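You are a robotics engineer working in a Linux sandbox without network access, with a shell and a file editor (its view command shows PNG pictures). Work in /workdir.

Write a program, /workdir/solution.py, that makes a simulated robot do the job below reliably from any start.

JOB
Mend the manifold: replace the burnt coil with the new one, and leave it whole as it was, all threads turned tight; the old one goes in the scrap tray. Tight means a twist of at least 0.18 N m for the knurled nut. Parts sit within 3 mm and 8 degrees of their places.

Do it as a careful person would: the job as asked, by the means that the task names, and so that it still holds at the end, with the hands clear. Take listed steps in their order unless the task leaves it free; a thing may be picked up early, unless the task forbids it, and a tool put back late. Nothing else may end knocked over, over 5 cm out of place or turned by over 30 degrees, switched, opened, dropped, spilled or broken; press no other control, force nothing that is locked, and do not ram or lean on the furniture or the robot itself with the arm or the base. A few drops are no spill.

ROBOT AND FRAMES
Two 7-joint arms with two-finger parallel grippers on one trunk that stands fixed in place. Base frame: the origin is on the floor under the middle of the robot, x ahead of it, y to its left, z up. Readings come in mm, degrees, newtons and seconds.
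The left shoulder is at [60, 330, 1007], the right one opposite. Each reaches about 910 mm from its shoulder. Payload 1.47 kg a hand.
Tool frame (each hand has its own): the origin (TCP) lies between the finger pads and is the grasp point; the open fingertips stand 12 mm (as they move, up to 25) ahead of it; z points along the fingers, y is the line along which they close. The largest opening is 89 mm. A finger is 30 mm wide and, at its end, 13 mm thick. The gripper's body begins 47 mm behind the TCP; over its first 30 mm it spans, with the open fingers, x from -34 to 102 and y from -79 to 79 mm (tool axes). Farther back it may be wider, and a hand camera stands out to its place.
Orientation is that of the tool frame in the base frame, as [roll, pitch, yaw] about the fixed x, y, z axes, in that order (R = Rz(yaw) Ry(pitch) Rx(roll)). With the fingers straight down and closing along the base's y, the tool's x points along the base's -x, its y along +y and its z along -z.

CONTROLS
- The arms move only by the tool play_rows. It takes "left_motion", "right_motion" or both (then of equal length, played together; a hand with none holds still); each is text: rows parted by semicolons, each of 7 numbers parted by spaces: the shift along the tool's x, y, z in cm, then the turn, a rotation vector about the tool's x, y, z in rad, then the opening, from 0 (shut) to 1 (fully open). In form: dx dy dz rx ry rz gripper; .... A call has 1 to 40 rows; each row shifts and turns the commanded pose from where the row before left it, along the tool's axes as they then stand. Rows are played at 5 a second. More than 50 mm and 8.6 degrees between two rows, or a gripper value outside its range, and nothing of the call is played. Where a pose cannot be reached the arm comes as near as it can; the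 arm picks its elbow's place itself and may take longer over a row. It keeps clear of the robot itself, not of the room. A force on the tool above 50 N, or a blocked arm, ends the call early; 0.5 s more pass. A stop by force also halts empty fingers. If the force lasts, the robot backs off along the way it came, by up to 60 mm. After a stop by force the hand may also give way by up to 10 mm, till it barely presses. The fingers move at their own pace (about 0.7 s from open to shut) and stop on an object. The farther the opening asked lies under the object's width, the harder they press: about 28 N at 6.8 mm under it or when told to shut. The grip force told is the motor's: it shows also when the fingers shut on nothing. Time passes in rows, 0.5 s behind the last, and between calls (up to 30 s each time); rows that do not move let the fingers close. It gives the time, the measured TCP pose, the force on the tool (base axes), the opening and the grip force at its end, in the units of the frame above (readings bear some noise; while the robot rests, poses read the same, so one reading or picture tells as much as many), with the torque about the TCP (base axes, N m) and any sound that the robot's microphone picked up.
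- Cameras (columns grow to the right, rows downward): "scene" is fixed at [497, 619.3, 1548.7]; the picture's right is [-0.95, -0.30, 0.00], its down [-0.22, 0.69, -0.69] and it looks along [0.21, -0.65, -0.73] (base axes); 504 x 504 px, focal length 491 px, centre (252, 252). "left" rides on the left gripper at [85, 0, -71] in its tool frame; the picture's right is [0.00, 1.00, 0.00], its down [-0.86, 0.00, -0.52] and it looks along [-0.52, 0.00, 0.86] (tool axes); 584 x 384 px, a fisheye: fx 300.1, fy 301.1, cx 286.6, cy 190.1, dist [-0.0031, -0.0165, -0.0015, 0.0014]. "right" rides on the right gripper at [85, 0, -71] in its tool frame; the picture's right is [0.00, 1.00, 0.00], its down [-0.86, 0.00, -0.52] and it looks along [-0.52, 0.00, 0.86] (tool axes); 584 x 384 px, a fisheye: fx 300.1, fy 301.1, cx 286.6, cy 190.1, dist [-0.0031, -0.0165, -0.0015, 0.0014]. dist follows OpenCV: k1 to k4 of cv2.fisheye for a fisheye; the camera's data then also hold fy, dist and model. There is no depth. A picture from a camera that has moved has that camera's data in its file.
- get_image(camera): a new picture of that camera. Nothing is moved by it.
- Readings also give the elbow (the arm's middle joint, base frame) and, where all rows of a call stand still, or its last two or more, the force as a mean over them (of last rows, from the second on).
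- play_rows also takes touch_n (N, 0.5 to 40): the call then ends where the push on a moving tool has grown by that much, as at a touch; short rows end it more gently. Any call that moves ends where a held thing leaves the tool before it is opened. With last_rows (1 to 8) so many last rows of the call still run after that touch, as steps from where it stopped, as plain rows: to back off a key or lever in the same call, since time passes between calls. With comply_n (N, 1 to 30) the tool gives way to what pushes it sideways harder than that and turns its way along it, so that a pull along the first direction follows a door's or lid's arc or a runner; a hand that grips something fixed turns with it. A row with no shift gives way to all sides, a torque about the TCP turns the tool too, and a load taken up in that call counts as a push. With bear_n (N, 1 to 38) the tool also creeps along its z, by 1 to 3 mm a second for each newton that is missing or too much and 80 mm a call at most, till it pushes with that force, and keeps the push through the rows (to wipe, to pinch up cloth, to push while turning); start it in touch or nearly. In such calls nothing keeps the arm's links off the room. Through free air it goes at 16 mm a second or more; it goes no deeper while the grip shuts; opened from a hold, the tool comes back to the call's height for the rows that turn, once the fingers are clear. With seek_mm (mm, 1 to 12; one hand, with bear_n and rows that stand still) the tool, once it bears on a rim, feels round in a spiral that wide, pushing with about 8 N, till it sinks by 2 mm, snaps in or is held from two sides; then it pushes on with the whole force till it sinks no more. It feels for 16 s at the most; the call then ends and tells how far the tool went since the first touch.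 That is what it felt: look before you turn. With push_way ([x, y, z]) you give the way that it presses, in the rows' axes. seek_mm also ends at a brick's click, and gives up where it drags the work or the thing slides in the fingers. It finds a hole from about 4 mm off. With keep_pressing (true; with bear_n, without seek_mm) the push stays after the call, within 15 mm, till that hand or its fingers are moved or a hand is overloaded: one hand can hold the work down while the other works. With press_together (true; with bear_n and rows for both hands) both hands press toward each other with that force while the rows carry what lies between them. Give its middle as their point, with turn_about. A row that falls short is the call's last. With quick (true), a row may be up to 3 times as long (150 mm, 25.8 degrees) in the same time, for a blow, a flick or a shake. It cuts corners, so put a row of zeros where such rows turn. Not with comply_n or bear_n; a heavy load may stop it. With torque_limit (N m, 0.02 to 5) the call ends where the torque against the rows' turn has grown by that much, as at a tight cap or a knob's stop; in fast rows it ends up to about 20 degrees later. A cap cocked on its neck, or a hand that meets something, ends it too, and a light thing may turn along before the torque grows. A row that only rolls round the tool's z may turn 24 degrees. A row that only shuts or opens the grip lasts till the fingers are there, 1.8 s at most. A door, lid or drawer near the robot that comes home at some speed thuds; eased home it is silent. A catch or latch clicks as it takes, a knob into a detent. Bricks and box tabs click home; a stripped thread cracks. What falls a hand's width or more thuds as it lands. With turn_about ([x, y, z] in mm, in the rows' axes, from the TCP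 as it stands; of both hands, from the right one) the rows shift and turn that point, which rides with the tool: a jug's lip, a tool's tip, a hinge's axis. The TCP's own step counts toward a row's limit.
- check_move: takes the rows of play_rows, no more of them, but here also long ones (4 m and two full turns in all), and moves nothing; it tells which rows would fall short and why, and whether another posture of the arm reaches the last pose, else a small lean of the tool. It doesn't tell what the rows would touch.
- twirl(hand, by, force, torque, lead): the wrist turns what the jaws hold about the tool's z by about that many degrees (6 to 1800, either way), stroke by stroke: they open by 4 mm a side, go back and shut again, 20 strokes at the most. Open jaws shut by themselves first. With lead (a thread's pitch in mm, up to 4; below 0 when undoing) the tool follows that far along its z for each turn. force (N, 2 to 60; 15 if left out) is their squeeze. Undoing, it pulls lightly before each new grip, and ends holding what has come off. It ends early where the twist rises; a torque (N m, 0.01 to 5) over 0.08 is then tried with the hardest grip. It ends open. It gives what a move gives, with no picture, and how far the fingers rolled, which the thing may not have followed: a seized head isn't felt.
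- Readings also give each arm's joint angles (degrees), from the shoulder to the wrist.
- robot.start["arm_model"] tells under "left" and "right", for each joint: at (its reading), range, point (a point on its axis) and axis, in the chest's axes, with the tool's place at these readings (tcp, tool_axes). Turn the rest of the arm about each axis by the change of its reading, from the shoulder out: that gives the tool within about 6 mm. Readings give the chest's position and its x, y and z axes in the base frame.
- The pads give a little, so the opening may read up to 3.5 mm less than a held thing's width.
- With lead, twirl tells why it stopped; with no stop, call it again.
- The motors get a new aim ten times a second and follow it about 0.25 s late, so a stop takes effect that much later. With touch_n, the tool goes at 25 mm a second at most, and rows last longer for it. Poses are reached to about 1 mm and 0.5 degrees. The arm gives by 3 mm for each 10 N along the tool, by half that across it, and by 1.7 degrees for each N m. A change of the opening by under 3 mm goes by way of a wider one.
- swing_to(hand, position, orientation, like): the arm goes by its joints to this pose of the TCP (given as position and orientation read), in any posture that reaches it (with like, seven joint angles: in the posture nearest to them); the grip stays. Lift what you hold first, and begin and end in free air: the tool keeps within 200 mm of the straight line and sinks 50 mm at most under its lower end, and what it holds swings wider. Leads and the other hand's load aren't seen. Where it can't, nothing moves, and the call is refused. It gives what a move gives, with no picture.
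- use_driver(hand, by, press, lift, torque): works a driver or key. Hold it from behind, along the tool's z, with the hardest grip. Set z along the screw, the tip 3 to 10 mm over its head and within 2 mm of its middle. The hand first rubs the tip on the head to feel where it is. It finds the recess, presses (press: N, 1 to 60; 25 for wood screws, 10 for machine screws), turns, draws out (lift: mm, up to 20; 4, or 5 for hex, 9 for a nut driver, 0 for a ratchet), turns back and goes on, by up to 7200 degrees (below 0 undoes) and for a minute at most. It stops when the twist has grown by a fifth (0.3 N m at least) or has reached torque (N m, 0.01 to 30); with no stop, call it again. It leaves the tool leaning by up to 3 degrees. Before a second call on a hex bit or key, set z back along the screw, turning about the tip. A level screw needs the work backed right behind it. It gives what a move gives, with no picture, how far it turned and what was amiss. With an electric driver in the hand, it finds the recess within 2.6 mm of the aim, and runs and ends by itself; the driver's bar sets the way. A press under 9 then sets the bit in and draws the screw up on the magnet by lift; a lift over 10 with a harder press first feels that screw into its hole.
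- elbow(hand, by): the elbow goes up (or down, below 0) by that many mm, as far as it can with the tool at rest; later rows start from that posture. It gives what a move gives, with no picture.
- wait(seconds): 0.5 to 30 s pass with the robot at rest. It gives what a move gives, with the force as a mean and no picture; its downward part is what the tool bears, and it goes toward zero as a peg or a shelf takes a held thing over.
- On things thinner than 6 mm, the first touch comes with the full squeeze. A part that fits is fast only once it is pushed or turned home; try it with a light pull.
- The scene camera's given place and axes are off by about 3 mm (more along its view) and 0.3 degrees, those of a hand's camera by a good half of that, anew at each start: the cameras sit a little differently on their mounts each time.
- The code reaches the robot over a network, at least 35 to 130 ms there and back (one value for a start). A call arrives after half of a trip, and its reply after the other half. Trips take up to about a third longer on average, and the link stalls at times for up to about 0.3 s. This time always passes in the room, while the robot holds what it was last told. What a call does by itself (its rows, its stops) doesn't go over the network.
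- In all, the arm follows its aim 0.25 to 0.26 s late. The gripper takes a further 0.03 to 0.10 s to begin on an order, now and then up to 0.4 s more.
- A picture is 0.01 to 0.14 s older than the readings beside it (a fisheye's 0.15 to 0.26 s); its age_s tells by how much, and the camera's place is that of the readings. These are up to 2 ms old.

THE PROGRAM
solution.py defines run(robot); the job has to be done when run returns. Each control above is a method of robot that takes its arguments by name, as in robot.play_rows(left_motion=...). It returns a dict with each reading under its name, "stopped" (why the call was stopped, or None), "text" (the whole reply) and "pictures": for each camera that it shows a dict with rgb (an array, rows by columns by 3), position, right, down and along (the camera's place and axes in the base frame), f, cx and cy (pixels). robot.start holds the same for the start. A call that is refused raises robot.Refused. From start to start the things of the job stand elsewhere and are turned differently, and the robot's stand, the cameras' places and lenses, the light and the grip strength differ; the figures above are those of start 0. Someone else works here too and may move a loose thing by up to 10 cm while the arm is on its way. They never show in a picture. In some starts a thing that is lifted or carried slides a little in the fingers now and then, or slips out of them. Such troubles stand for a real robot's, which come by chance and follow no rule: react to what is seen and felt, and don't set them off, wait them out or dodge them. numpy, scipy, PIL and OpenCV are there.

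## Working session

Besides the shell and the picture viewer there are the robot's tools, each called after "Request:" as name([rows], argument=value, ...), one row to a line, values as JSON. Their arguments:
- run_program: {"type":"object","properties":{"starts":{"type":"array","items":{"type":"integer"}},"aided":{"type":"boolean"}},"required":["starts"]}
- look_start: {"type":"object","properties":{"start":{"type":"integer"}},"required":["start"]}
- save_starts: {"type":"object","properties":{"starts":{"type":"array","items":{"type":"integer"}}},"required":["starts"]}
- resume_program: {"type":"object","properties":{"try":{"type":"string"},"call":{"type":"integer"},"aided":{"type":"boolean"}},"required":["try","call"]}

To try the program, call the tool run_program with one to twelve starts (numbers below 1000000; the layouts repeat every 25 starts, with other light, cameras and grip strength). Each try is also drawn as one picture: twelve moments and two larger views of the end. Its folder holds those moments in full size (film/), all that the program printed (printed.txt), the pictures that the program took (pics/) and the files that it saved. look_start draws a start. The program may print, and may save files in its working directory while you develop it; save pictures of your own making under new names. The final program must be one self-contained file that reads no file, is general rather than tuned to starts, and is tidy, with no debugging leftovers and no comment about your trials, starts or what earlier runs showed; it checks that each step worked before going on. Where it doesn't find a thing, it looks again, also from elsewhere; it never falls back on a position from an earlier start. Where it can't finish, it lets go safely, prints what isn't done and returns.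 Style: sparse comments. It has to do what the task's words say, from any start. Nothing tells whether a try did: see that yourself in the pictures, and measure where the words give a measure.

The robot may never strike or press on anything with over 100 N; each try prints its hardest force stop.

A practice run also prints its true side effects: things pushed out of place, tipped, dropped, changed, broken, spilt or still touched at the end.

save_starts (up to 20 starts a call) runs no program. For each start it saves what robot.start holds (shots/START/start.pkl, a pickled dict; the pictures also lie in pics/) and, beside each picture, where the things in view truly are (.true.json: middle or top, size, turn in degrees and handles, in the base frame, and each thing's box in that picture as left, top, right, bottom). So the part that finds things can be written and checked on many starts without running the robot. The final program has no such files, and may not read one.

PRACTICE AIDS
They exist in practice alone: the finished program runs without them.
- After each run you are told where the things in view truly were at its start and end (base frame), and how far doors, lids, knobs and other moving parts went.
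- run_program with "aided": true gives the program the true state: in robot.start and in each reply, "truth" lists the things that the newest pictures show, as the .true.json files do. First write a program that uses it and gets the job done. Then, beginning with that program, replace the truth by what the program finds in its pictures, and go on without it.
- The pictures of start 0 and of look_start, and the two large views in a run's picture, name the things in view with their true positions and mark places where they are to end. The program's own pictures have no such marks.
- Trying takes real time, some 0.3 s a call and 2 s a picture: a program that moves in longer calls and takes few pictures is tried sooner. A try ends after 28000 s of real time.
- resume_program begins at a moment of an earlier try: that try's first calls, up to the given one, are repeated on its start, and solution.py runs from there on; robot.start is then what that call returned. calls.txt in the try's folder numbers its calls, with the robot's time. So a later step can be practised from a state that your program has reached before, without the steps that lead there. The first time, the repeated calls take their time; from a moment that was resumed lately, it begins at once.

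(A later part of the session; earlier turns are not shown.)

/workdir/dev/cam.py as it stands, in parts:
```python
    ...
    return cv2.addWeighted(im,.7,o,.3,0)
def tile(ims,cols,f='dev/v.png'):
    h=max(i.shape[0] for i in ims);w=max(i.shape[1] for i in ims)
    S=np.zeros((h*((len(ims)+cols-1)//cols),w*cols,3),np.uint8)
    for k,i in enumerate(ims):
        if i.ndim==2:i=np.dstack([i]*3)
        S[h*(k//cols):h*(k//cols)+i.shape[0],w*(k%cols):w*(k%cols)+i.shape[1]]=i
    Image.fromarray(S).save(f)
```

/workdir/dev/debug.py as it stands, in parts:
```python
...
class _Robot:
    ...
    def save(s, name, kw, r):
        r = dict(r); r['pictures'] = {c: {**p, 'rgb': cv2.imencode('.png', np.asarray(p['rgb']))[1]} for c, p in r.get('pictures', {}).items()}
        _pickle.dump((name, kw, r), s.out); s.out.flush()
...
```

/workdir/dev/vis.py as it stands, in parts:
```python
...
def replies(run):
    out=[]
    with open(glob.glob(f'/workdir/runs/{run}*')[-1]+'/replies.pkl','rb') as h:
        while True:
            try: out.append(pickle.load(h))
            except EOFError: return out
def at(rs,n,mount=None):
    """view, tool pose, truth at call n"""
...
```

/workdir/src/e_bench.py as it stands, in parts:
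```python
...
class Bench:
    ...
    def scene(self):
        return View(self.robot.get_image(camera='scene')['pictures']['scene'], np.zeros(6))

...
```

Request:
run_program(starts=[0,4,6,9,16,17], aided=true)

```text
start 0: the program crashed; ended at 447 s after 272 calls; force stops 0; side effects: vb hood is still touched; picture: runs/016_start0/film.png
truly, at the start (base frame, mm): coil middle [725.0, 208.0, 812.0], turned -90.0 degrees; new coil middle [578.0, 136.0, 756.0], turned -35.0 degrees; coil middle [725.0, 92.0, 812.0], turned -90.0 degrees; clear hood middle [725.0, 150.0, 819.0], turned -90.0 degrees; knurled nut middle [725.0, 208.0, 834.0], turned -90.0 degrees; knurled nut middle [725.0, 150.0, 834.0], turned -90.0 degrees; knurled nut middle [725.0, 92.0, 834.0], turned -90.0 degrees; burnt coil middle [725.0, 150.0, 812.0], turned -90.0 degrees; scrap tray top [603.0, -95.0, 744.0], turned -91.0 degrees; scrap tray middle [603.0, -95.0, 757.0], turned -91.0 degrees
truly, at the end (base frame, mm): coil middle [725.0, 208.0, 812.0], turned -90.0 degrees; new coil middle [724.0, 150.0, 812.0], turned 87.0 degrees; coil middle [725.0, 92.0, 812.0], turned -90.0 degrees; clear hood middle [726.0, 476.0, 805.0], turned 90.0 degrees; knurled nut middle [725.0, 208.0, 834.0], turned -90.0 degrees; knurled nut middle [725.0, 150.0, 834.0], turned 95.0 degrees; knurled nut middle [725.0, 92.0, 834.0], turned -90.0 degrees; burnt coil middle [605.0, -99.0, 760.0], turned -91.0 degrees; scrap tray top [603.0, -95.0, 744.0], turned -91.0 degrees; packet of rings middle [1120.0, 550.0, 766.0], turned -95.0 degrees; small parts bin middle [1110.0, 550.0, 782.0], turned -92.0 degrees
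ion.py", line 717, in travel
    arm.follow(poses)
    ~~~~~~~~~~^^^^^^^
  File "solution.py", line 586, in follow
    self.play(poses)
    ~~~~~~~~~^^^^^^^
  File "solution.py", line 581, in play
    raise Trouble(f'the {self.name} arm was held up: {stop or "out of reach"}')
<run_path>.Trouble: the left arm was held up: out of reach

During handling of the above exception, another exception occurred:

Traceback (most recent call last):
  File "solution.py", line 1253, in make_safe
    self.park(arm)
    ~~~~~~~~~^^^^^
  File "solution.py", line 1367, in g
    try: r = f(self, *a, **k)
             ~^^^^^^^^^^^^^^^
  File "solution.py", line 931, in park
    return self.set_down(arm, plan[0], self.table)
           ~~~~~~~~~~~~~^^^^^^^^^^^^^^^^^^^^^^^^^^
  File "solution.py", line 1367, in g
    try: r = f(self, *a, **k)
             ~^^^^^^^^^^^^^^^
  File "solution.py", line 899, in set_down
    self.travel(arm, raised(self.lowered(tool, thing, floor), 22))
    ~~~~~~~~~~~^^^^^^^^^^^^^^^^^^^^^^^^^^^^^^^^^^^^^^^^^^^^^^^^^^^
  File "solution.py", line 1367, in g
    try: r = f(self, *a, **k)
             ~^^^^^^^^^^^^^^^
  File "solution.py", line 717, in travel
    arm.follow(poses)
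    ~~~~~~~~~~^^^^^^^
  File "solution.py", line 586, in follow
    self.play(poses)
    ~~~~~~~~~^^^^^^^
  File "solution.py", line 577, in play
    raise Trouble(f'the {thing.name} slipped out of the fingers')
<run_path>.Trouble: the hood slipped out of the fingers

During handling of the above exception, another exception occurred:

Traceback (most recent call last):
  File "solution.py", line 1391, in run
    job.run()
    ~~~~~~~^^
  File "solution.py", line 1285, in run
    self.attempt(steps[0][1])
    ~~~~~~~~~~~~^^^^^^^^^^^^^
  File "solution.py", line 1268, in attempt
    self.make_safe()
    ~~~~~~~~~~~~~~^^
  File "solution.py", line 1367, in g
    try: r = f(self, *a, **k)
             ~^^^^^^^^^^^^^^^
  File "solution.py", line 1256, in make_safe
    self.release(arm)
    ~~~~~~~~~~~~^^^^^
  File "solution.py", line 1367, in g
    try: r = f(self, *a, **k)
             ~^^^^^^^^^^^^^^^
  File "solution.py", line 890, in release
    pose = arm.pose @ thing.held
                      ^^^^^^^^^^
AttributeError: 'NoneType' object has no attribute 'held'

start 4: the program ran to its end; ended at 313 s after 203 calls; force stops 0; side effects: none; picture: runs/016_start4/film.png
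truly, at the start (base frame, mm): coil middle [675.0, 108.0, 812.0], turned -90.0 degrees; new coil middle [577.0, -2.0, 756.0], turned 166.0 degrees; coil middle [675.0, -8.0, 812.0], turned -90.0 degrees; clear hood middle [675.0, 50.0, 819.0], turned -90.0 degrees; knurled nut middle [675.0, 108.0, 834.0], turned -90.0 degrees; knurled nut middle [675.0, 50.0, 834.0], turned -90.0 degrees; knurled nut middle [675.0, -8.0, 834.0], turned -90.0 degrees; burnt coil middle [675.0, 50.0, 812.0], turned -90.0 degrees; scrap tray top [721.0, -255.0, 744.0], turned -73.0 degrees; scrap tray middle [721.0, -255.0, 757.0], turned -73.0 degrees
truly, at the end (base frame, mm): coil middle [675.0, 108.0, 812.0], turned -90.0 degrees; new coil middle [676.0, 50.0, 812.0], turned 89.0 degrees; coil middle [675.0, -8.0, 812.0], turned -90.0 degrees; clear hood middle [677.0, 375.0, 795.0], turned -90.0 degrees; knurled nut middle [675.0, 108.0, 834.0], turned -90.0 degrees; knurled nut middle [548.0, 238.0, 746.0], turned 73.0 degrees; knurled nut middle [675.0, -8.0, 834.0], turned -90.0 degrees; burnt coil middle [718.0, -253.0, 760.0], turned 107.0 degrees; scrap tray top [721.0, -255.0, 744.0], turned -73.0 degrees
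180 283s TROUBLE the nut is no longer between the fingers
190 295s TROUBLE the nut is no longer between the fingers
200 306s TROUBLE the nut is no longer between the fingers
Stopped: the nut is no longer between the fingers. Not done: start the nut; tighten the nut; put the hood back.
calls 203 time 313 cpu 35

start 6: the program ran to its end; ended at 438 s after 280 calls; force stops 0; side effects: none; picture: runs/016_start6/film.png
truly, at the start (base frame, mm): coil middle [675.0, 108.0, 812.0], turned -90.0 degrees; new coil middle [643.0, 332.0, 756.0], turned -46.0 degrees; coil middle [675.0, -8.0, 812.0], turned -90.0 degrees; clear hood middle [675.0, 50.0, 819.0], turned -90.0 degrees; knurled nut middle [675.0, 108.0, 834.0], turned -90.0 degrees; knurled nut middle [675.0, 50.0, 834.0], turned -90.0 degrees; knurled nut middle [675.0, -8.0, 834.0], turned -90.0 degrees; burnt coil middle [675.0, 50.0, 812.0], turned -90.0 degrees; scrap tray top [736.0, -207.0, 744.0], turned -80.0 degrees; scrap tray middle [736.0, -207.0, 757.0], turned -80.0 degrees
truly, at the end (base frame, mm): coil middle [675.0, 108.0, 812.0], turned -90.0 degrees; new coil middle [675.0, 50.0, 812.0], turned -93.0 degrees; coil middle [675.0, -8.0, 812.0], turned -90.0 degrees; clear hood middle [675.0, 51.0, 819.0], turned -90.0 degrees; knurled nut middle [675.0, 108.0, 834.0], turned -90.0 degrees; knurled nut middle [675.0, 50.0, 834.0], turned -86.0 degrees; knurled nut middle [675.0, -8.0, 834.0], turned -90.0 degrees; burnt coil middle [737.0, -205.0, 760.0], turned 100.0 degrees; scrap tray top [736.0, -207.0, 744.0], turned -80.0 degrees
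The manifold is mended.
calls 280 time 438 cpu 38

start 9: the program ran to its end; ended at 50 s after 29 calls; force stops 0; side effects: none; picture: runs/016_start9/film.png
truly, at the start (base frame, mm): coil middle [675.0, 158.0, 812.0], turned -90.0 degrees; new coil middle [537.0, 117.0, 756.0], turned -23.0 degrees; coil middle [675.0, 42.0, 812.0], turned -90.0 degrees; clear hood middle [675.0, 100.0, 819.0], turned -90.0 degrees; knurled nut middle [675.0, 158.0, 834.0], turned -90.0 degrees; knurled nut middle [675.0, 100.0, 834.0], turned -90.0 degrees; knurled nut middle [675.0, 42.0, 834.0], turned -90.0 degrees; burnt coil middle [675.0, 100.0, 812.0], turned -90.0 degrees; scrap tray top [585.0, -195.0, 744.0], turned -67.0 degrees; scrap tray middle [585.0, -195.0, 757.0], turned -67.0 degrees
truly, at the end (base frame, mm): coil middle [675.0, 158.0, 812.0], turned -90.0 degrees; new coil middle [537.0, 117.0, 756.0], turned -23.0 degrees; coil middle [675.0, 42.0, 812.0], turned -90.0 degrees; clear hood middle [675.0, 100.0, 819.0], turned -90.0 degrees; knurled nut middle [675.0, 158.0, 834.0], turned -90.0 degrees; knurled nut middle [675.0, 100.0, 834.0], turned -90.0 degrees; knurled nut middle [675.0, 42.0, 834.0], turned -90.0 degrees; burnt coil middle [675.0, 100.0, 812.0], turned -90.0 degrees; scrap tray top [585.0, -195.0, 744.0], turned -67.0 degrees
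16 27s TROUBLE the hood is not where it was seen
21 35s TROUBLE the hood is not where it was seen
26 42s TROUBLE the hood is not where it was seen
Stopped: the hood is not where it was seen. Not done: measure its height; take the hood off; tell the burnt coil; undo the nut; put the burnt coil in the tray; fit the new coil; start the nut; tighten the nut; put the hood back.
calls 29 time 50 cpu 9

start 16: the program ran to its end; ended at 209 s after 128 calls; force stops 0; side effects: none; picture: runs/016_start16/film.png
truly, at the start (base frame, mm): coil middle [725.0, 308.0, 812.0], turned -90.0 degrees; new coil middle [835.0, 241.0, 756.0], turned -69.0 degrees; coil middle [725.0, 192.0, 812.0], turned -90.0 degrees; clear hood middle [725.0, 250.0, 819.0], turned -90.0 degrees; knurled nut middle [725.0, 308.0, 834.0], turned -90.0 degrees; knurled nut middle [725.0, 250.0, 834.0], turned -90.0 degrees; knurled nut middle [725.0, 192.0, 834.0], turned -90.0 degrees; burnt coil middle [725.0, 250.0, 812.0], turned -90.0 degrees; scrap tray top [604.0, 310.0, 744.0], turned -78.0 degrees; scrap tray middle [604.0, 310.0, 757.0], turned -78.0 degrees
truly, at the end (base frame, mm): coil middle [725.0, 308.0, 812.0], turned -90.0 degrees; new coil middle [835.0, 241.0, 756.0], turned -69.0 degrees; coil middle [725.0, 192.0, 812.0], turned -90.0 degrees; clear hood middle [680.0, 581.0, 795.0], turned -90.0 degrees; knurled nut middle [725.0, 308.0, 834.0], turned -90.0 degrees; knurled nut middle [652.0, 41.0, 746.0], turned 72.0 degrees; knurled nut middle [725.0, 192.0, 834.0], turned -90.0 degrees; burnt coil middle [593.0, 310.0, 760.0], turned -79.0 degrees; scrap tray top [604.0, 310.0, 744.0], turned -78.0 degrees; scrap tray middle [604.0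, 310.0, 757.0], turned -78.0 degrees
126 207s TROUBLE the new coil cannot be got at
127 208s TROUBLE the new coil cannot be got at
128 209s TROUBLE the new coil cannot be got at
Stopped: the new coil cannot be got at. Not done: fit the new coil; start the nut; tighten the nut; put the hood back.
calls 128 time 209 cpu 22

start 17: the program ran to its end; ended at 283 s after 183 calls; force stops 0; side effects: none; picture: runs/016_start17/film.png
truly, at the start (base frame, mm): coil middle [675.0, 208.0, 812.0], turned -90.0 degrees; new coil middle [520.0, 314.0, 756.0], turned 3.0 degrees; coil middle [675.0, 92.0, 812.0], turned -90.0 degrees; clear hood middle [675.0, 150.0, 819.0], turned -90.0 degrees; knurled nut middle [675.0, 208.0, 834.0], turned -90.0 degrees; knurled nut middle [675.0, 150.0, 834.0], turned -90.0 degrees; knurled nut middle [675.0, 92.0, 834.0], turned -90.0 degrees; burnt coil middle [675.0, 150.0, 812.0], turned -90.0 degrees; scrap tray top [778.0, -130.0, 744.0], turned -85.0 degrees
truly, at the end (base frame, mm): coil middle [675.0, 208.0, 812.0], turned -90.0 degrees; new coil middle [675.0, 150.0, 812.0], turned 89.0 degrees; coil middle [675.0, 92.0, 812.0], turned -90.0 degrees; clear hood middle [669.0, 480.0, 795.0], turned -90.0 degrees; knurled nut middle [675.0, 208.0, 834.0], turned -90.0 degrees; knurled nut middle [603.0, -61.0, 746.0], turned 44.0 degrees; knurled nut middle [675.0, 92.0, 834.0], turned -90.0 degrees; burnt coil middle [776.0, -132.0, 760.0], turned 95.0 degrees; scrap tray top [778.0, -130.0, 744.0], turned -85.0 degrees
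180 275s TROUBLE the nut cannot be got at
182 281s TROUBLE the nut cannot be got at
183 283s TROUBLE the nut cannot be got at
Stopped: the nut cannot be got at. Not done: start the nut; tighten the nut; put the hood back.
calls 183 time 283 cpu 30
```

```bash
cd /workdir && echo S9; W=200 dev/lg 016_start9 0 17 all; echo S0; W=190 dev/lg 016_start0 250 275 all
```

```text
S9
 0 0.0 survey
 1 5.0 > r 9 [350.6,-420.3,1098.7] j7 -102.5 F [-0.6,-0.1,-0.6] tz -0.02 w 88.9 0.1 
 1 5.0 views_round [638.61 110.2 740. ] 250
 2 7.8 > l 11 [637.8,109.9,988.9] j7 -84.0 F [-0.2,0.3,0.4] tz -0.01 w 88.9 0.1 
 3 8.6 > l 1 [637.3,109.7,989.4] j7 -84.2 F [0.03,-0.45,-0.04] tz -0.01 w 88.9 0.2 
 5 11.5 > l 11 [639.3,110.2,991.5] j7 0.6 F [0.1,0.0,0.3] tz -0.05 w 88.9 0.1 
 6 12.3 > l 1 [639.4,110.2,991.7] j7 0.4 F [0.1,-0.1,-0.2] tz -0.01 w 88.9 0.1 
 8 15.3 > l 11 [638.2,110.7,991.6] j7 85.3 F [0.5,0.6,0.5] tz 0.01 w 88.9 0.0 
 9 16.0 > l 1 [638.2,110.0,991.5] j7 85.2 F [0.13,-0.05,0.13] tz -0.01 w 88.9 0.1 
 10 16.0 = views_round . 
 10 16.0 fit (675.1 100.1 743.7 y-89.9 t0.0) 0.57
 11 20.1 > r 1 [350.2,-419.9,1098.9] j7 -102.2 F [0.17,0.04,0.04] tz 0.02 w 88.9 0.0 
 13 20.1 map_table .
 13 20.1 find tray .
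 13 20.1 fit (583.1 -199.0 743.7 y114.8 t0.0) 0.72
 13 20.1 fit (583.1 -198.9 743.7 y114.8 t0.0) 0.72
 13 20.1 fit (583.1 -199.0 743.7 y114.8 t0.0) 0.72
 13 20.1 = find True tray (583.1 -199.0 743.7 y114.8 t0.0) ERR [-1.91 -3.95 4.2 ] yaw 1.8 tilt 0.0/0
 13 20.1 find new coil .
 13 20.1 fit (537.3 117.3 743.7 y157.3 t0.0) 0.74
 13 20.1 fit (537.3 117.2 743.7 y157.2 t0.0) 0.75
 13 20.1 fit (537.3 117.3 743.7 y157.2 t0.0) 0.75
 13 20.1 = find True new coil (537.3 117.2 743.7 y157.2 t0.0) ERR [0.34 0.24 3.7 ] yaw 0.2 tilt 0.0/0
 13 20.1 = survey None M (675.1 100.1 743.7 y-89.9 t0.0) mount [0.11 0.49 0.13 0.09 0.1 0.06]
 13 20.1 feel_height
 14 23.0 > l 1 [638.2,110.0,991.4] j7 85.1 F [-0.03,0.18,-0.09] tz -0.04 w 44.6 0.1 
 15 24.6 > l 5 [675.9,104.4,915.9] j7 88.3 F [0.0,0.2,0.3] tz -0.01 w 44.6 0.1 
 16 27.4 > l 11 {touch_n: 3.0} [675.2,104.0,874.6] j7 86.5 F [-0.7,-1.1,0.8] tz 0.02 w 44.6 0.1 
 16 27.4 TROUBLE the hood is not where it was seen
 16 27.4 make_safe
 17 28.4 > l 1 [675.2,104.1,874.5] j7 86.5 F [-0.07,-0.17,-0.14] tz -0.02 w 54.6 0.0 
S0
 250 400.0 > l 24 {touch_n: 4} [728.9,146.0,958.7] j7 -73.5 F [1.3,0.1,-1.8] tz -0.02 w 22.2 27.9 @4 TOUCH 
 250 400.0 standing hood (724.5 150.2 763.6 y-90.1 t0.0)
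 251 400.9 > l 1 [728.9,146.0,958.6] j7 -73.5 F [1.27,0.1,-0.98] tz 0.0 w 22.2 28.3 
 252 400.9 fit (732.9 150.4 841.7 y-90.0 t2.2) 0.11
 252 400.9 fit (732.1 153.1 830.6 y-85.9 t1.8) 0.21
 252 400.9 fit (732.4 165.5 833.1 y-85.9 t8.2) 0.20
 252 400.9 fit (732.7 154.2 829.5 y-86.3 t1.8) 0.21
 252 400.9 = check_hold 0.00 hood held (4.4 0.0 -116.6 y179.9 t0.1) ERR [-21.64 -9.99 4.53] yaw -4.8 tilt 1.3/29
 252 400.9 = standing 78.40 
 253 411.9 > l 2 {bear_n: 8,seek_mm: 5} [755.8,145.5,898.4] j7 -74.3 F [3.22,0.05,1.55] tz -0.1 w 21.4 28.1 [the left tool went since the first touch: [24.5,-0.7,-51.9]]
 254 413.2 > l 22 {touch_n: 4} [757.6,146.9,896.5] j7 -74.4 F [1.6,0.6,0.3] tz -0.04 w 21.3 28.1 @3 TOUCH 
 254 413.2 standing hood (724.5 150.2 763.6 y-90.1 t0.0)
 255 414.1 > l 1 [757.6,146.8,896.7] j7 -74.3 F [0.83,-0.16,-1.52] tz 0.02 w 20.9 27.5 
 256 414.1 fit (773.3 147.8 781.1 y-89.2 t7.9) 0.12
 256 414.1 fit (775.8 157.0 768.8 y-88.5 t8.6) 0.23
 256 414.1 fit (773.6 151.4 791.6 y-90.6 t8.1) 0.24
 256 414.1 fit (774.1 133.3 774.7 y-90.7 t14.2) 0.22
 256 414.1 = check_hold 0.00 hood held (4.4 -0.0 -116.6 y179.9 t0.1) ERR [-18.75 -7.04 5. ] yaw -3.4 tilt 7.3/29
 256 414.1 = standing 17.31 
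 257 417.0 > l 7 [756.1,146.9,963.1] j7 -74.5 F [-0.8,0.8,-2.9] tz -0.03 w 19.6 28.6 
 257 417.0 present hood . 85
 258 417.9 > l 1 [729.5,145.8,970.5] j7 -73.3 F [3.6,-0.7,0.5] tz 0.17 w 20.3 27.9 
 259 418.7 > l 1 [729.2,146.0,970.0] j7 -73.4 F [3.67,-0.24,1.15] tz 0.15 w 20.3 28.2 
 260 418.7 fit (733.7 149.1 852.7 y-90.9 t2.5) 0.08
 260 418.7 fit (735.1 153.4 861.9 y-89.6 t2.4) 0.29
 260 418.7 fit (734.9 133.6 844.9 y-89.1 t12.1) 0.23
 260 418.7 fit (734.0 132.5 844.8 y-88.4 t12.6) 0.23
 260 418.7 = check_hold 0.00 hood held (4.4 -0.0 -116.6 y179.9 t0.1) ERR [-18.91 -6.89 8.95] yaw -2.9 tilt 1.6/25
 261 420.5 > l 1 [728.5,145.8,969.2] j7 -73.4 F [4.2,0.8,2.4] tz 0.19 w 20.3 28.5 
 261 420.5 = present (724.5 150.2 763.6 y-90.1 t0.0) 
 262 422.4 > l 24 {touch_n: 4} [729.4,146.2,954.0] j7 -73.2 F [0.7,-0.3,-1.6] tz -0.01 w 20.3 27.7 @6 TOUCH 
 262 422.4 standing hood (724.5 150.2 763.6 y-90.1 t0.0)
 263 423.2 > l 1 [729.4,146.2,954.1] j7 -73.2 F [0.18,0.0,-1.93] tz 0.02 w 20.3 28.2 
 264 423.2 fit (734.7 148.8 837.3 y-90.5 t2.8) 0.07
 264 423.2 fit (734.2 157.6 850.1 y-87.7 t4.1) 0.30
 264 423.2 fit (735.2 131.8 828.4 y-87.6 t12.8) 0.25
 264 423.2 fit (735.3 131.8 828.4 y-87.7 t12.8) 0.26
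 264 423.2 = check_hold 20.81 hood held (12.4 -0.4 -104.7 y-178.4 t4.4) ERR [-21.76 -2.87 19.75] yaw -2.0 tilt 4.2/29
 264 423.2 = standing 85.76 
 265 433.8 > l 2 {bear_n: 8,seek_mm: 5} [754.4,146.8,893.0] j7 -73.9 F [2.26,0.12,1.34] tz 0.05 w 20.2 27.7 [the left tool went since the first touch: [21.9,0.6,-51.3]]
 266 435.0 > l 22 {touch_n: 4} [754.2,146.4,892.1] j7 -73.7 F [-0.1,-0.5,0.8] tz 0.02 w 20.2 27.8 @3 TOUCH 
 266 435.0 standing hood (724.5 150.2 763.6 y-90.1 t0.0)
 267 435.9 > l 1 [754.2,146.5,892.6] j7 -73.9 F [1.43,0.21,-0.85] tz -0.08 w 20.2 28.0 
 268 435.9 fit (773.8 153.3 789.0 y-89.0 t9.7) 0.36
 268 435.9 fit (773.4 143.5 789.4 y-88.2 t9.7) 0.39
 268 435.9 fit (774.0 144.1 788.7 y-88.8 t9.7) 0.35
 268 435.9 fit (773.8 153.3 789.0 y-89.0 t9.7) 0.35
 268 435.9 = check_hold 2.42 hood held (11.7 -0.3 -105.7 y-179.0 t4.1) ERR [-22.55 0.26 15.99] yaw -1.2 tilt 9.0/34
 268 435.9 = standing 24.53 
 269 438.8 > l 7 [753.2,146.1,953.4] j7 -73.9 F [0.4,-0.4,-1.9] tz 0.0 w 20.2 28.1 
 269 438.8 present hood . 85
 270 440.6 > l 6 [727.1,146.3,961.2] j7 -75.4 F [6.0,-0.3,2.1] tz 0.0 w 20.2 27.1 
 270 440.6 TROUBLE the left arm was held up: out of reach
 270 440.6 make_safe
 270 440.6 park left
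 270 440.6 set_down left (709.4 471.6 845.9 y-91.2 t175.9) 739.64
 271 446.1 > l 18 [705.5,472.7,879.9] j7 -104.2 F [-3.1,-2.2,17.8] tz 0.22 w 8.2 27.6 
 271 446.1 TROUBLE the hood slipped out of the fingers
 272 447.2 > l 38 {touch_n: 3.0} [707.3,473.0,883.8] j7 -103.9 F [-0.1,-0.8,3.9] tz 0.03 w 0.0 22.4 @2 TOUCH 
 272 447.2 release left
```

```bash
cd /workdir && echo S4; W=190 dev/lg 016_start4 170 182 all; echo S16;  W=190 dev/lg 016_start16 0 128 | grep -i -e 'new coil' -e 'feel' ; echo S17; W=190 dev/lg 016_start17 172 183 all; cat runs/016_start0/printed.txt | head -20
```

```text
S4
 170 272.2 > l 3 [674.9,55.2,878.1] j7 -81.8 F [-0.1,0.5,0.6] tz 0.02 w 50.3 0.0 
 170 272.2 check_seated new coil (675.3 49.8 795.6 y-90.1 t0.0)
 171 273.0 > l 1 [675.1,55.1,878.4] j7 -81.8 F [-0.06,-0.01,-0.43] tz 0.01 w 50.3 0.1 
 172 273.0 fit (675.9 50.2 795.9 y-90.9 t0.0) 0.66
 172 273.0 = check_seated None new coil (675.3 49.8 795.6 y-90.1 t0.0) ERR [-0.72 -0.16 -0.42] yaw 0.9 tilt 0.0/0
 172 273.0 start_nut
 172 273.0 fetch left nut
 172 273.0 pick left nut .
 173 274.1 > l 1 [675.1,55.0,878.4] j7 -81.8 F [-0.2,-0.18,0.15] tz 0.03 w 50.3 0.0 
 174 278.0 > l 13 [547.8,237.9,836.2] j7 -70.2 F [-0.2,0.2,0.0] tz 0.0 w 50.3 0.0 
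 174 278.0 sight left nut
 175 278.7 > l 1 [547.8,237.5,836.3] j7 -70.1 F [0.03,-0.2,0.21] tz -0.02 w 50.3 0.0 
 176 278.7 fit (548.6 238.0 739.6 y-135.4 t0.0) 0.79
 176 278.7 = sight 1.52 nut (548.6 238.0 739.6 y-135.4 t0.0) ERR [ 0.59 -0.03 0.08] yaw 0.0 tilt 0.0/0
 176 278.7 grasp left nut (548.6 238.0 766.1 y-75.4 t180.0) 26
 177 280.0 > l 2 [548.3,237.0,797.3] j7 -71.8 F [-0.7,-0.9,0.1] tz -0.01 w 50.3 0.0 
 178 282.4 > l 9 {touch_n: 3.0} [548.2,236.9,765.9] j7 -73.2 F [-0.3,-1.1,-0.5] tz -0.03 w 50.3 0.1 
 178 282.4 sight left nut
 179 283.1 > l 1 [548.2,237.0,766.2] j7 -73.2 F [0.35,0.17,-0.26] tz -0.03 w 50.3 0.0 
 180 283.1 fit (548.6 237.5 739.6 y-135.4 t0.0) 0.48
 180 283.1 find nut . (548.6 238.0 739.6 y-135.4 t0.0)
 180 283.1 fit (551.2 227.7 739.6 y100.0 t0.0) 0.19
 180 283.1 fit (551.2 227.7 739.6 y40.0 t0.0) 0.20
 180 283.1 fit (551.3 227.7 739.6 y70.0 t0.0) 0.20
 180 283.1 fit (477.1 103.1 739.6 y90.0 t0.0) 0.29
 180 283.1 fit (477.1 103.1 739.6 y120.0 t0.0) 0.31
 180 283.1 fit (477.1 103.1 739.6 y150.0 t0.0) 0.31
 180 283.1 = find False nut (548.6 238.0 739.6 y-135.4 t0.0) ERR [ 0.59 -0.03 0.08] yaw 0.0 tilt 0.0/0
 180 283.1 = sight None nut (548.6 238.0 739.6 y-135.4 t0.0) ERR [ 0.59 -0.03 0.08] yaw 0.0 tilt 0.0/0
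 180 283.1 TROUBLE the nut is no longer between the fingers
 180 283.1 make_safe
 181 285.0 > l 1 [548.2,237.0,766.2] j7 -73.2 F [-0.09,-0.28,-0.06] tz -0.04 w 60.4 0.1 
 182 287.2 > l 8 [547.7,235.7,909.9] j7 -67.0 F [-0.1,-0.1,-0.5] tz 0.02 w 60.4 0.0 
 182 287.2 start_nut
 182 287.2 fetch left nut
 182 287.2 pick left nut .
S16
 13 21.8 = find True new coil (834.3 241.2 742.6 y111.1 t0.0) ERR [-0.7 0.23 2.65] yaw 0.1 tilt 0.0/0
 13 21.8 feel_height
 16 29.7 = feel_height None M (724.6 250.3 739.7 y-90.2 t0.0) mount [ 0.48 -2.38 1.97 -0.42 -0.08 -0.04]
 126 207.4 TROUBLE the new coil cannot be got at
 127 208.3 TROUBLE the new coil cannot be got at
 128 209.2 TROUBLE the new coil cannot be got at
S17
 172 265.1 fit (675.1 150.4 794.8 y-90.6 t0.0) 0.78
 172 265.1 = check_seated None new coil (675.2 150.2 795.6 y-90.0 t0.0) ERR [ 0.2 0.25 -0.35] yaw 1.0 tilt 0.0/0
 172 265.1 start_nut
 172 265.1 fetch left nut
 172 265.1 pick left nut .
 173 266.4 > l 1 [674.4,151.1,883.2] j7 -3.2 F [0.04,-0.09,-0.05] tz 0.0 w 50.7 0.0 
 174 269.7 > l 10 [604.7,-60.9,836.0] j7 -23.7 F [-0.5,0.9,-0.8] tz 0.01 w 50.7 0.1 
 174 269.7 sight left nut
 175 270.5 > l 1 [604.7,-60.8,836.0] j7 -23.7 F [-0.02,-0.15,0.34] tz 0.03 w 50.7 0.0 
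 176 270.5 fit (603.1 -60.9 739.6 y-164.9 t0.0) 0.51
 176 270.5 find nut . (603.7 -61.0 739.6 y-164.9 t0.0)
 176 270.5 fit (607.7 -65.0 739.6 y100.0 t0.0) 0.23
 176 270.5 fit (607.7 -65.0 739.6 y130.0 t0.0) 0.23
 176 270.5 fit (607.7 -65.0 739.6 y160.0 t0.0) 0.23
 176 270.5 = find False nut (603.7 -61.0 739.6 y-164.9 t0.0) ERR [ 0.71 -0. 0.15] yaw 0.0 tilt 0.0/0
 176 270.5 = sight None nut (603.7 -61.0 739.6 y-164.9 t0.0) ERR [ 0.71 -0. 0.15] yaw 0.0 tilt 0.0/0
 176 270.5 search left nut
 178 274.1 > l 11 [570.7,-38.7,978.7] j7 -107.7 F [0.0,0.3,0.6] tz -0.05 w 50.6 0.1 
 179 274.9 > l 1 [571.0,-38.7,979.5] j7 -107.5 F [-0.16,0.19,-0.03] tz 0.03 w 50.7 0.1 
 180 274.9 find nut .
 180 274.9 fit (747.6 172.3 739.6 y80.0 t0.0) 0.41
 180 274.9 fit (747.5 172.5 739.6 y140.0 t0.0) 0.43
 180 274.9 fit (747.5 172.5 739.6 y170.0 t0.0) 0.44
 180 274.9 = find True nut (747.5 172.5 739.6 y170.0 t0.0) ERR [ 72.51 -35.48 -87.85] yaw 0.0 tilt 0.0/0
 180 274.9 = search None nut (747.5 172.5 739.6 y170.0 t0.0) ERR [ 72.51 -35.48 -87.85] yaw 0.0 tilt 0.0/0
 180 274.9 TROUBLE the nut cannot be got at
 180 274.9 make_safe
 180 274.9 start_nut
 180 274.9 fetch left nut
 181 280.4 > l 15 [350.8,418.8,1098.8] j7 -95.0 F [-0.1,0.7,0.7] tz 0.03 w 50.7 0.0 
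 181 280.4 pick right nut .
 182 281.4 > r 1 [349.7,-421.6,1100.8] j7 -92.8 F [0.21,0.07,-0.02] tz 0.0 w 50.7 0.0 
 182 281.4 TROUBLE the nut cannot be got at
 182 281.4 make_safe
 182 281.4 start_nut
 182 281.4 fetch left nut
 182 281.4 pick right nut .
 183 282.7 > r 1 [349.7,-421.6,1100.8] j7 -92.8 F [0.11,0.35,0.18] tz 0.02 w 50.7 0.0 
 183 282.7 TROUBLE the nut cannot be got at
 183 282.7 make_safe
270 441s TROUBLE the left arm was held up: out of reach
271 446s TROUBLE the hood slipped out of the fingers
Traceback (most recent call last):
  File "solution.py", line 1264, in attempt
    return step()
  File "solution.py", line 1367, in g
    try: r = f(self, *a, **k)
             ~^^^^^^^^^^^^^^^
  File "solution.py", line 1245, in close_hood
    self.insert(self.hood, seat, STEM_TIP - HOOD_SEAT + 9)
    ~~~~~~~~~~~^^^^^^^^^^^^^^^^^^^^^^^^^^^^^^^^^^^^^^^^^^^
  File "solution.py", line 1367, in g
    try: r = f(self, *a, **k)
             ~^^^^^^^^^^^^^^^
  File "solution.py", line 1165, in insert
    seat = self.present(thing, [seat, seat @ turn(z=180)], height)
  File "solution.py", line 1367, in g
    try: r = f(self, *a, **k)
             ~^^^^^^^^^^^^^^^
  File "solution.py", line 1148, in present
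```

```bash
cd /workdir && W=200 dev/lg 016_start0 232 252 all; cat > dev/tmp.py <<'E'
from vis import *
rs=replies('016_start0')
ims=[]
for n in [i for i in range(232,253) if rs[i][0]=='get_image']:
    v,tool,ts=at(rs,n)
    h=[t for t in ts if 'hood' in t['name']]
    print(n,h and {k:h[0][k] for k in ('centre','yaw','tilt')})
    im=v.rgb.copy(); cv2.putText(im,str(n),(5,20),0,0.7,(255,255,0),2); ims.append(im)
Image.fromarray(tile(ims,3)).save('dev/v.png')
E
dev/py dev/tmp.py
```

```text
 232 375.2 > l 1 [726.0,150.4,884.3] j7 23.8 F [0.11,-0.03,-0.25] tz 0.01 w 49.5 0.0 
 233 378.1 > l 10 [709.5,482.1,927.6] j7 67.3 F [0.1,-0.5,-0.2] tz 0.01 w 49.5 0.1 
 233 378.1 sight left hood
 234 378.9 > l 1 [709.4,482.4,927.4] j7 67.2 F [-0.23,-0.08,0.33] tz -0.01 w 49.5 0.1 
 235 378.9 fit (710.2 476.9 739.6 y-87.6 t0.0) 0.07
 235 378.9 find hood . (711.2 476.9 739.6 y-89.9 t0.0)
 235 378.9 fit (625.0 469.5 739.6 y92.2 t0.0) 0.79
 235 378.9 fit (625.0 469.5 739.6 y92.2 t0.0) 0.79
 235 378.9 fit (625.0 469.5 739.6 y92.2 t0.0) 0.79
 235 378.9 = find True hood (625.0 469.5 739.6 y92.2 t0.0) ERR [-1.02 0.48 0.14] yaw -0.8 tilt 0.0/0
 235 378.9 = sight 86.51 hood (625.0 469.5 739.6 y92.2 t0.0) ERR [-1.02 0.48 0.14] yaw -0.8 tilt 0.0/0
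 236 381.0 > l 3 [622.4,473.4,927.6] j7 66.5 F [-0.4,-0.5,-0.1] tz -0.02 w 49.5 0.1 
 236 381.0 sight left hood
 237 381.8 > l 1 [622.7,473.7,927.3] j7 66.5 F [0.0,-0.14,0.11] tz 0.0 w 49.5 0.0 
 238 381.8 fit (625.0 469.3 739.6 y92.3 t0.0) 0.93
 238 381.8 = sight 0.20 hood (625.0 469.3 739.6 y92.3 t0.0) ERR [-1.03 0.28 0.14] yaw -0.7 tilt 0.0/0
 238 381.8 grasp left hood (624.8 474.3 856.6 y92.3 t180.0) 18
 239 383.1 > l 2 [624.0,473.7,889.0] j7 65.4 F [-0.7,0.1,0.3] tz -0.03 w 49.5 0.1 
 240 385.6 > l 9 {touch_n: 3.0} [624.8,473.7,855.8] j7 64.3 F [0.4,0.2,0.3] tz -0.01 w 49.5 0.1 
 240 385.6 sight left hood
 241 386.4 > l 1 [624.9,473.8,856.2] j7 64.3 F [-0.04,0.43,0.25] tz 0.01 w 49.5 0.0 
 242 386.4 fit (624.6 469.4 739.6 y92.3 t0.0) 0.58
 242 386.4 = sight 0.35 hood (624.6 469.4 739.6 y92.3 t0.0) ERR [-1.38 0.35 0.14] yaw -0.7 tilt 0.0/0
 243 387.9 > l 1 [625.1,473.8,856.2] j7 64.3 F [0.47,-0.04,0.14] tz 0.07 w 18.0 28.1 
 244 388.8 > l 1 [625.0,473.7,856.2] j7 64.3 F [0.45,-0.45,0.15] tz -0.07 w 18.0 27.9 
 245 388.8 fit (623.8 469.7 740.3 y92.5 t1.0) 0.68
 245 388.8 fit (625.5 470.0 740.6 y92.1 t0.9) 0.70
 245 388.8 fit (625.6 470.0 740.6 y92.1 t0.9) 0.68
 245 388.8 fit (625.6 470.0 740.6 y92.1 t0.9) 0.69
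 245 388.8 insert hood (724.5 150.2 763.6 y-90.1 t0.0) 85
 245 388.8 present hood . 85
 246 395.4 > l 22 [726.9,146.2,965.3] j7 -73.8 F [1.2,0.4,0.2] tz 0.07 w 22.5 28.4 
 247 396.2 > l 1 [726.8,146.4,965.1] j7 -73.7 F [1.56,0.16,-1.46] tz 0.06 w 22.5 27.6 
 248 396.2 fit (727.9 152.4 848.7 y-90.3 t1.1) 0.10
 248 396.2 fit (728.0 147.5 836.1 y-86.8 t9.6) 0.19
 248 396.2 fit (727.9 155.3 835.8 y-85.8 t1.1) 0.21
 248 396.2 fit (727.8 166.5 839.9 y-85.9 t8.6) 0.20
 248 396.2 = check_hold 0.00 hood held (4.4 0.0 -116.6 y179.9 t0.1) ERR [-21.8 -9.49 4.02] yaw -4.9 tilt 0.4/29
 249 398.5 > l 1 [726.9,146.4,964.9] j7 -73.7 F [1.6,-0.6,-0.8] tz 0.12 w 22.5 28.2 
 249 398.5 = present (724.5 150.2 763.6 y-90.1 t0.0) 
 250 400.0 > l 24 {touch_n: 4} [728.9,146.0,958.7] j7 -73.5 F [1.3,0.1,-1.8] tz -0.02 w 22.2 27.9 @4 TOUCH 
 250 400.0 standing hood (724.5 150.2 763.6 y-90.1 t0.0)
 251 400.9 > l 1 [728.9,146.0,958.6] j7 -73.5 F [1.27,0.1,-0.98] tz 0.0 w 22.2 28.3 
 252 400.9 fit (732.9 150.4 841.7 y-90.0 t2.2) 0.11
 252 400.9 fit (732.1 153.1 830.6 y-85.9 t1.8) 0.21
 252 400.9 fit (732.4 165.5 833.1 y-85.9 t8.2) 0.20
 252 400.9 fit (732.7 154.2 829.5 y-86.3 t1.8) 0.21
 252 400.9 = check_hold 0.00 hood held (4.4 0.0 -116.6 y179.9 t0.1) ERR [-21.64 -9.99 4.53] yaw -4.8 tilt 1.3/29
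 252 400.9 = standing 78.40 
235 {'centre': [626.0, 469.0, 795.0], 'yaw': -87.0, 'tilt': 0}
238 {'centre': [626.0, 469.0, 795.0], 'yaw': -87.0, 'tilt': 0}
242 {'centre': [626.0, 469.0, 795.0], 'yaw': -87.0, 'tilt': 0}
245 {'centre': [625.0, 469.0, 796.0], 'yaw': -88.0, 'tilt': 0}
248 {'centre': [749.0, 160.0, 900.0], 'yaw': 95.0, 'tilt': 29}
252 {'centre': [752.0, 160.0, 893.0], 'yaw': 95.0, 'tilt': 29}Traceback (most recent call last):
  File "/workdir/dev/tmp.py", line 9, in <module>
    Image.fromarray(tile(ims,3)).save('dev/v.png')
    ~~~~~~~~~~~~~~~^^^^^^^^^^^^^
    arr = obj.__array_interface__
          ^^^^^^^^^^^^^^^^^^^^^^^
AttributeError: 'NoneType' object has no attribute '__array_interface__'
```

```bash
cd /workdir && cat dev/cam.py | grep -A12 'def tile'; sed -i "s/^Image.fromarray(tile(ims,3)).save('dev\/v.png')/tile(ims,3)/" dev/tmp.py; W=200 dev/lg 016_start0 0 272 | grep -e hood -e TROUBLE | head -20; ls runs/016_start0 runs/016_start0/film
```

```text
def tile(ims,cols,f='dev/v.png'):
    h=max(i.shape[0] for i in ims);w=max(i.shape[1] for i in ims)
    S=np.zeros((h*((len(ims)+cols-1)//cols),w*cols,3),np.uint8)
    for k,i in enumerate(ims):
        if i.ndim==2:i=np.dstack([i]*3)
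        S[h*(k//cols):h*(k//cols)+i.shape[0],w*(k%cols):w*(k%cols)+i.shape[1]]=i
    Image.fromarray(S).save(f)
 16 30.7 lift_hood
 20 34.6 = sight 0.32 hood (724.6 150.3 763.6 y-90.2 t0.0) ERR [-0.43 0.28 0.14] yaw -0.2 tilt 0.0/0
 28 44.6 = check_hold 1.04 hood held (4.3 -0.2 -116.2 y0.1 t0.5) ERR [ 0.06 0.38 -0.05] yaw -0.2 tilt 0.4/0
 32 53.5 = check_hold 0.72 hood held (3.7 -0.3 -116.3 y0.1 t0.6) ERR [ 0.21 0.61 -0.3 ] yaw 0.1 tilt 0.4/0
 231 373.9 close_hood
 235 378.9 = find True hood (625.0 469.5 739.6 y92.2 t0.0) ERR [-1.02 0.48 0.14] yaw -0.8 tilt 0.0/0
 235 378.9 = sight 86.51 hood (625.0 469.5 739.6 y92.2 t0.0) ERR [-1.02 0.48 0.14] yaw -0.8 tilt 0.0/0
 238 381.8 = sight 0.20 hood (625.0 469.3 739.6 y92.3 t0.0) ERR [-1.03 0.28 0.14] yaw -0.7 tilt 0.0/0
 242 386.4 = sight 0.35 hood (624.6 469.4 739.6 y92.3 t0.0) ERR [-1.38 0.35 0.14] yaw -0.7 tilt 0.0/0
 248 396.2 = check_hold 0.00 hood held (4.4 0.0 -116.6 y179.9 t0.1) ERR [-21.8 -9.49 4.02] yaw -4.9 tilt 0.4/29
 252 400.9 = check_hold 0.00 hood held (4.4 0.0 -116.6 y179.9 t0.1) ERR [-21.64 -9.99 4.53] yaw -4.8 tilt 1.3/29
 256 414.1 = check_hold 0.00 hood held (4.4 -0.0 -116.6 y179.9 t0.1) ERR [-18.75 -7.04 5. ] yaw -3.4 tilt 7.3/29
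 260 418.7 = check_hold 0.00 hood held (4.4 -0.0 -116.6 y179.9 t0.1) ERR [-18.91 -6.89 8.95] yaw -2.9 tilt 1.6/25
 264 423.2 = check_hold 20.81 hood held (12.4 -0.4 -104.7 y-178.4 t4.4) ERR [-21.76 -2.87 19.75] yaw -2.0 tilt 4.2/29
 268 435.9 = check_hold 2.42 hood held (11.7 -0.3 -105.7 y-179.0 t4.1) ERR [-22.55 0.26 15.99] yaw -1.2 tilt 9.0/34
 270 440.6 TROUBLE the left arm was held up: out of reach
 271 446.1 TROUBLE the hood slipped out of the fingers
runs/016_start0:
calls.txt
film
film.png
log.txt
pics
printed.txt
replies.pkl
solution.py

runs/016_start0/film:
00_0s.png
01_23s.png
02_44s.png
03_70s.png
04_92s.png
05_119s.png
06_152s.png
07_192s.png
08_239s.png
09_297s.png
10_371s.png
11_447s.png
```

```bash
cd /workdir && dev/py dev/tmp.py >/dev/null; echo ok
```

```text
ok
```

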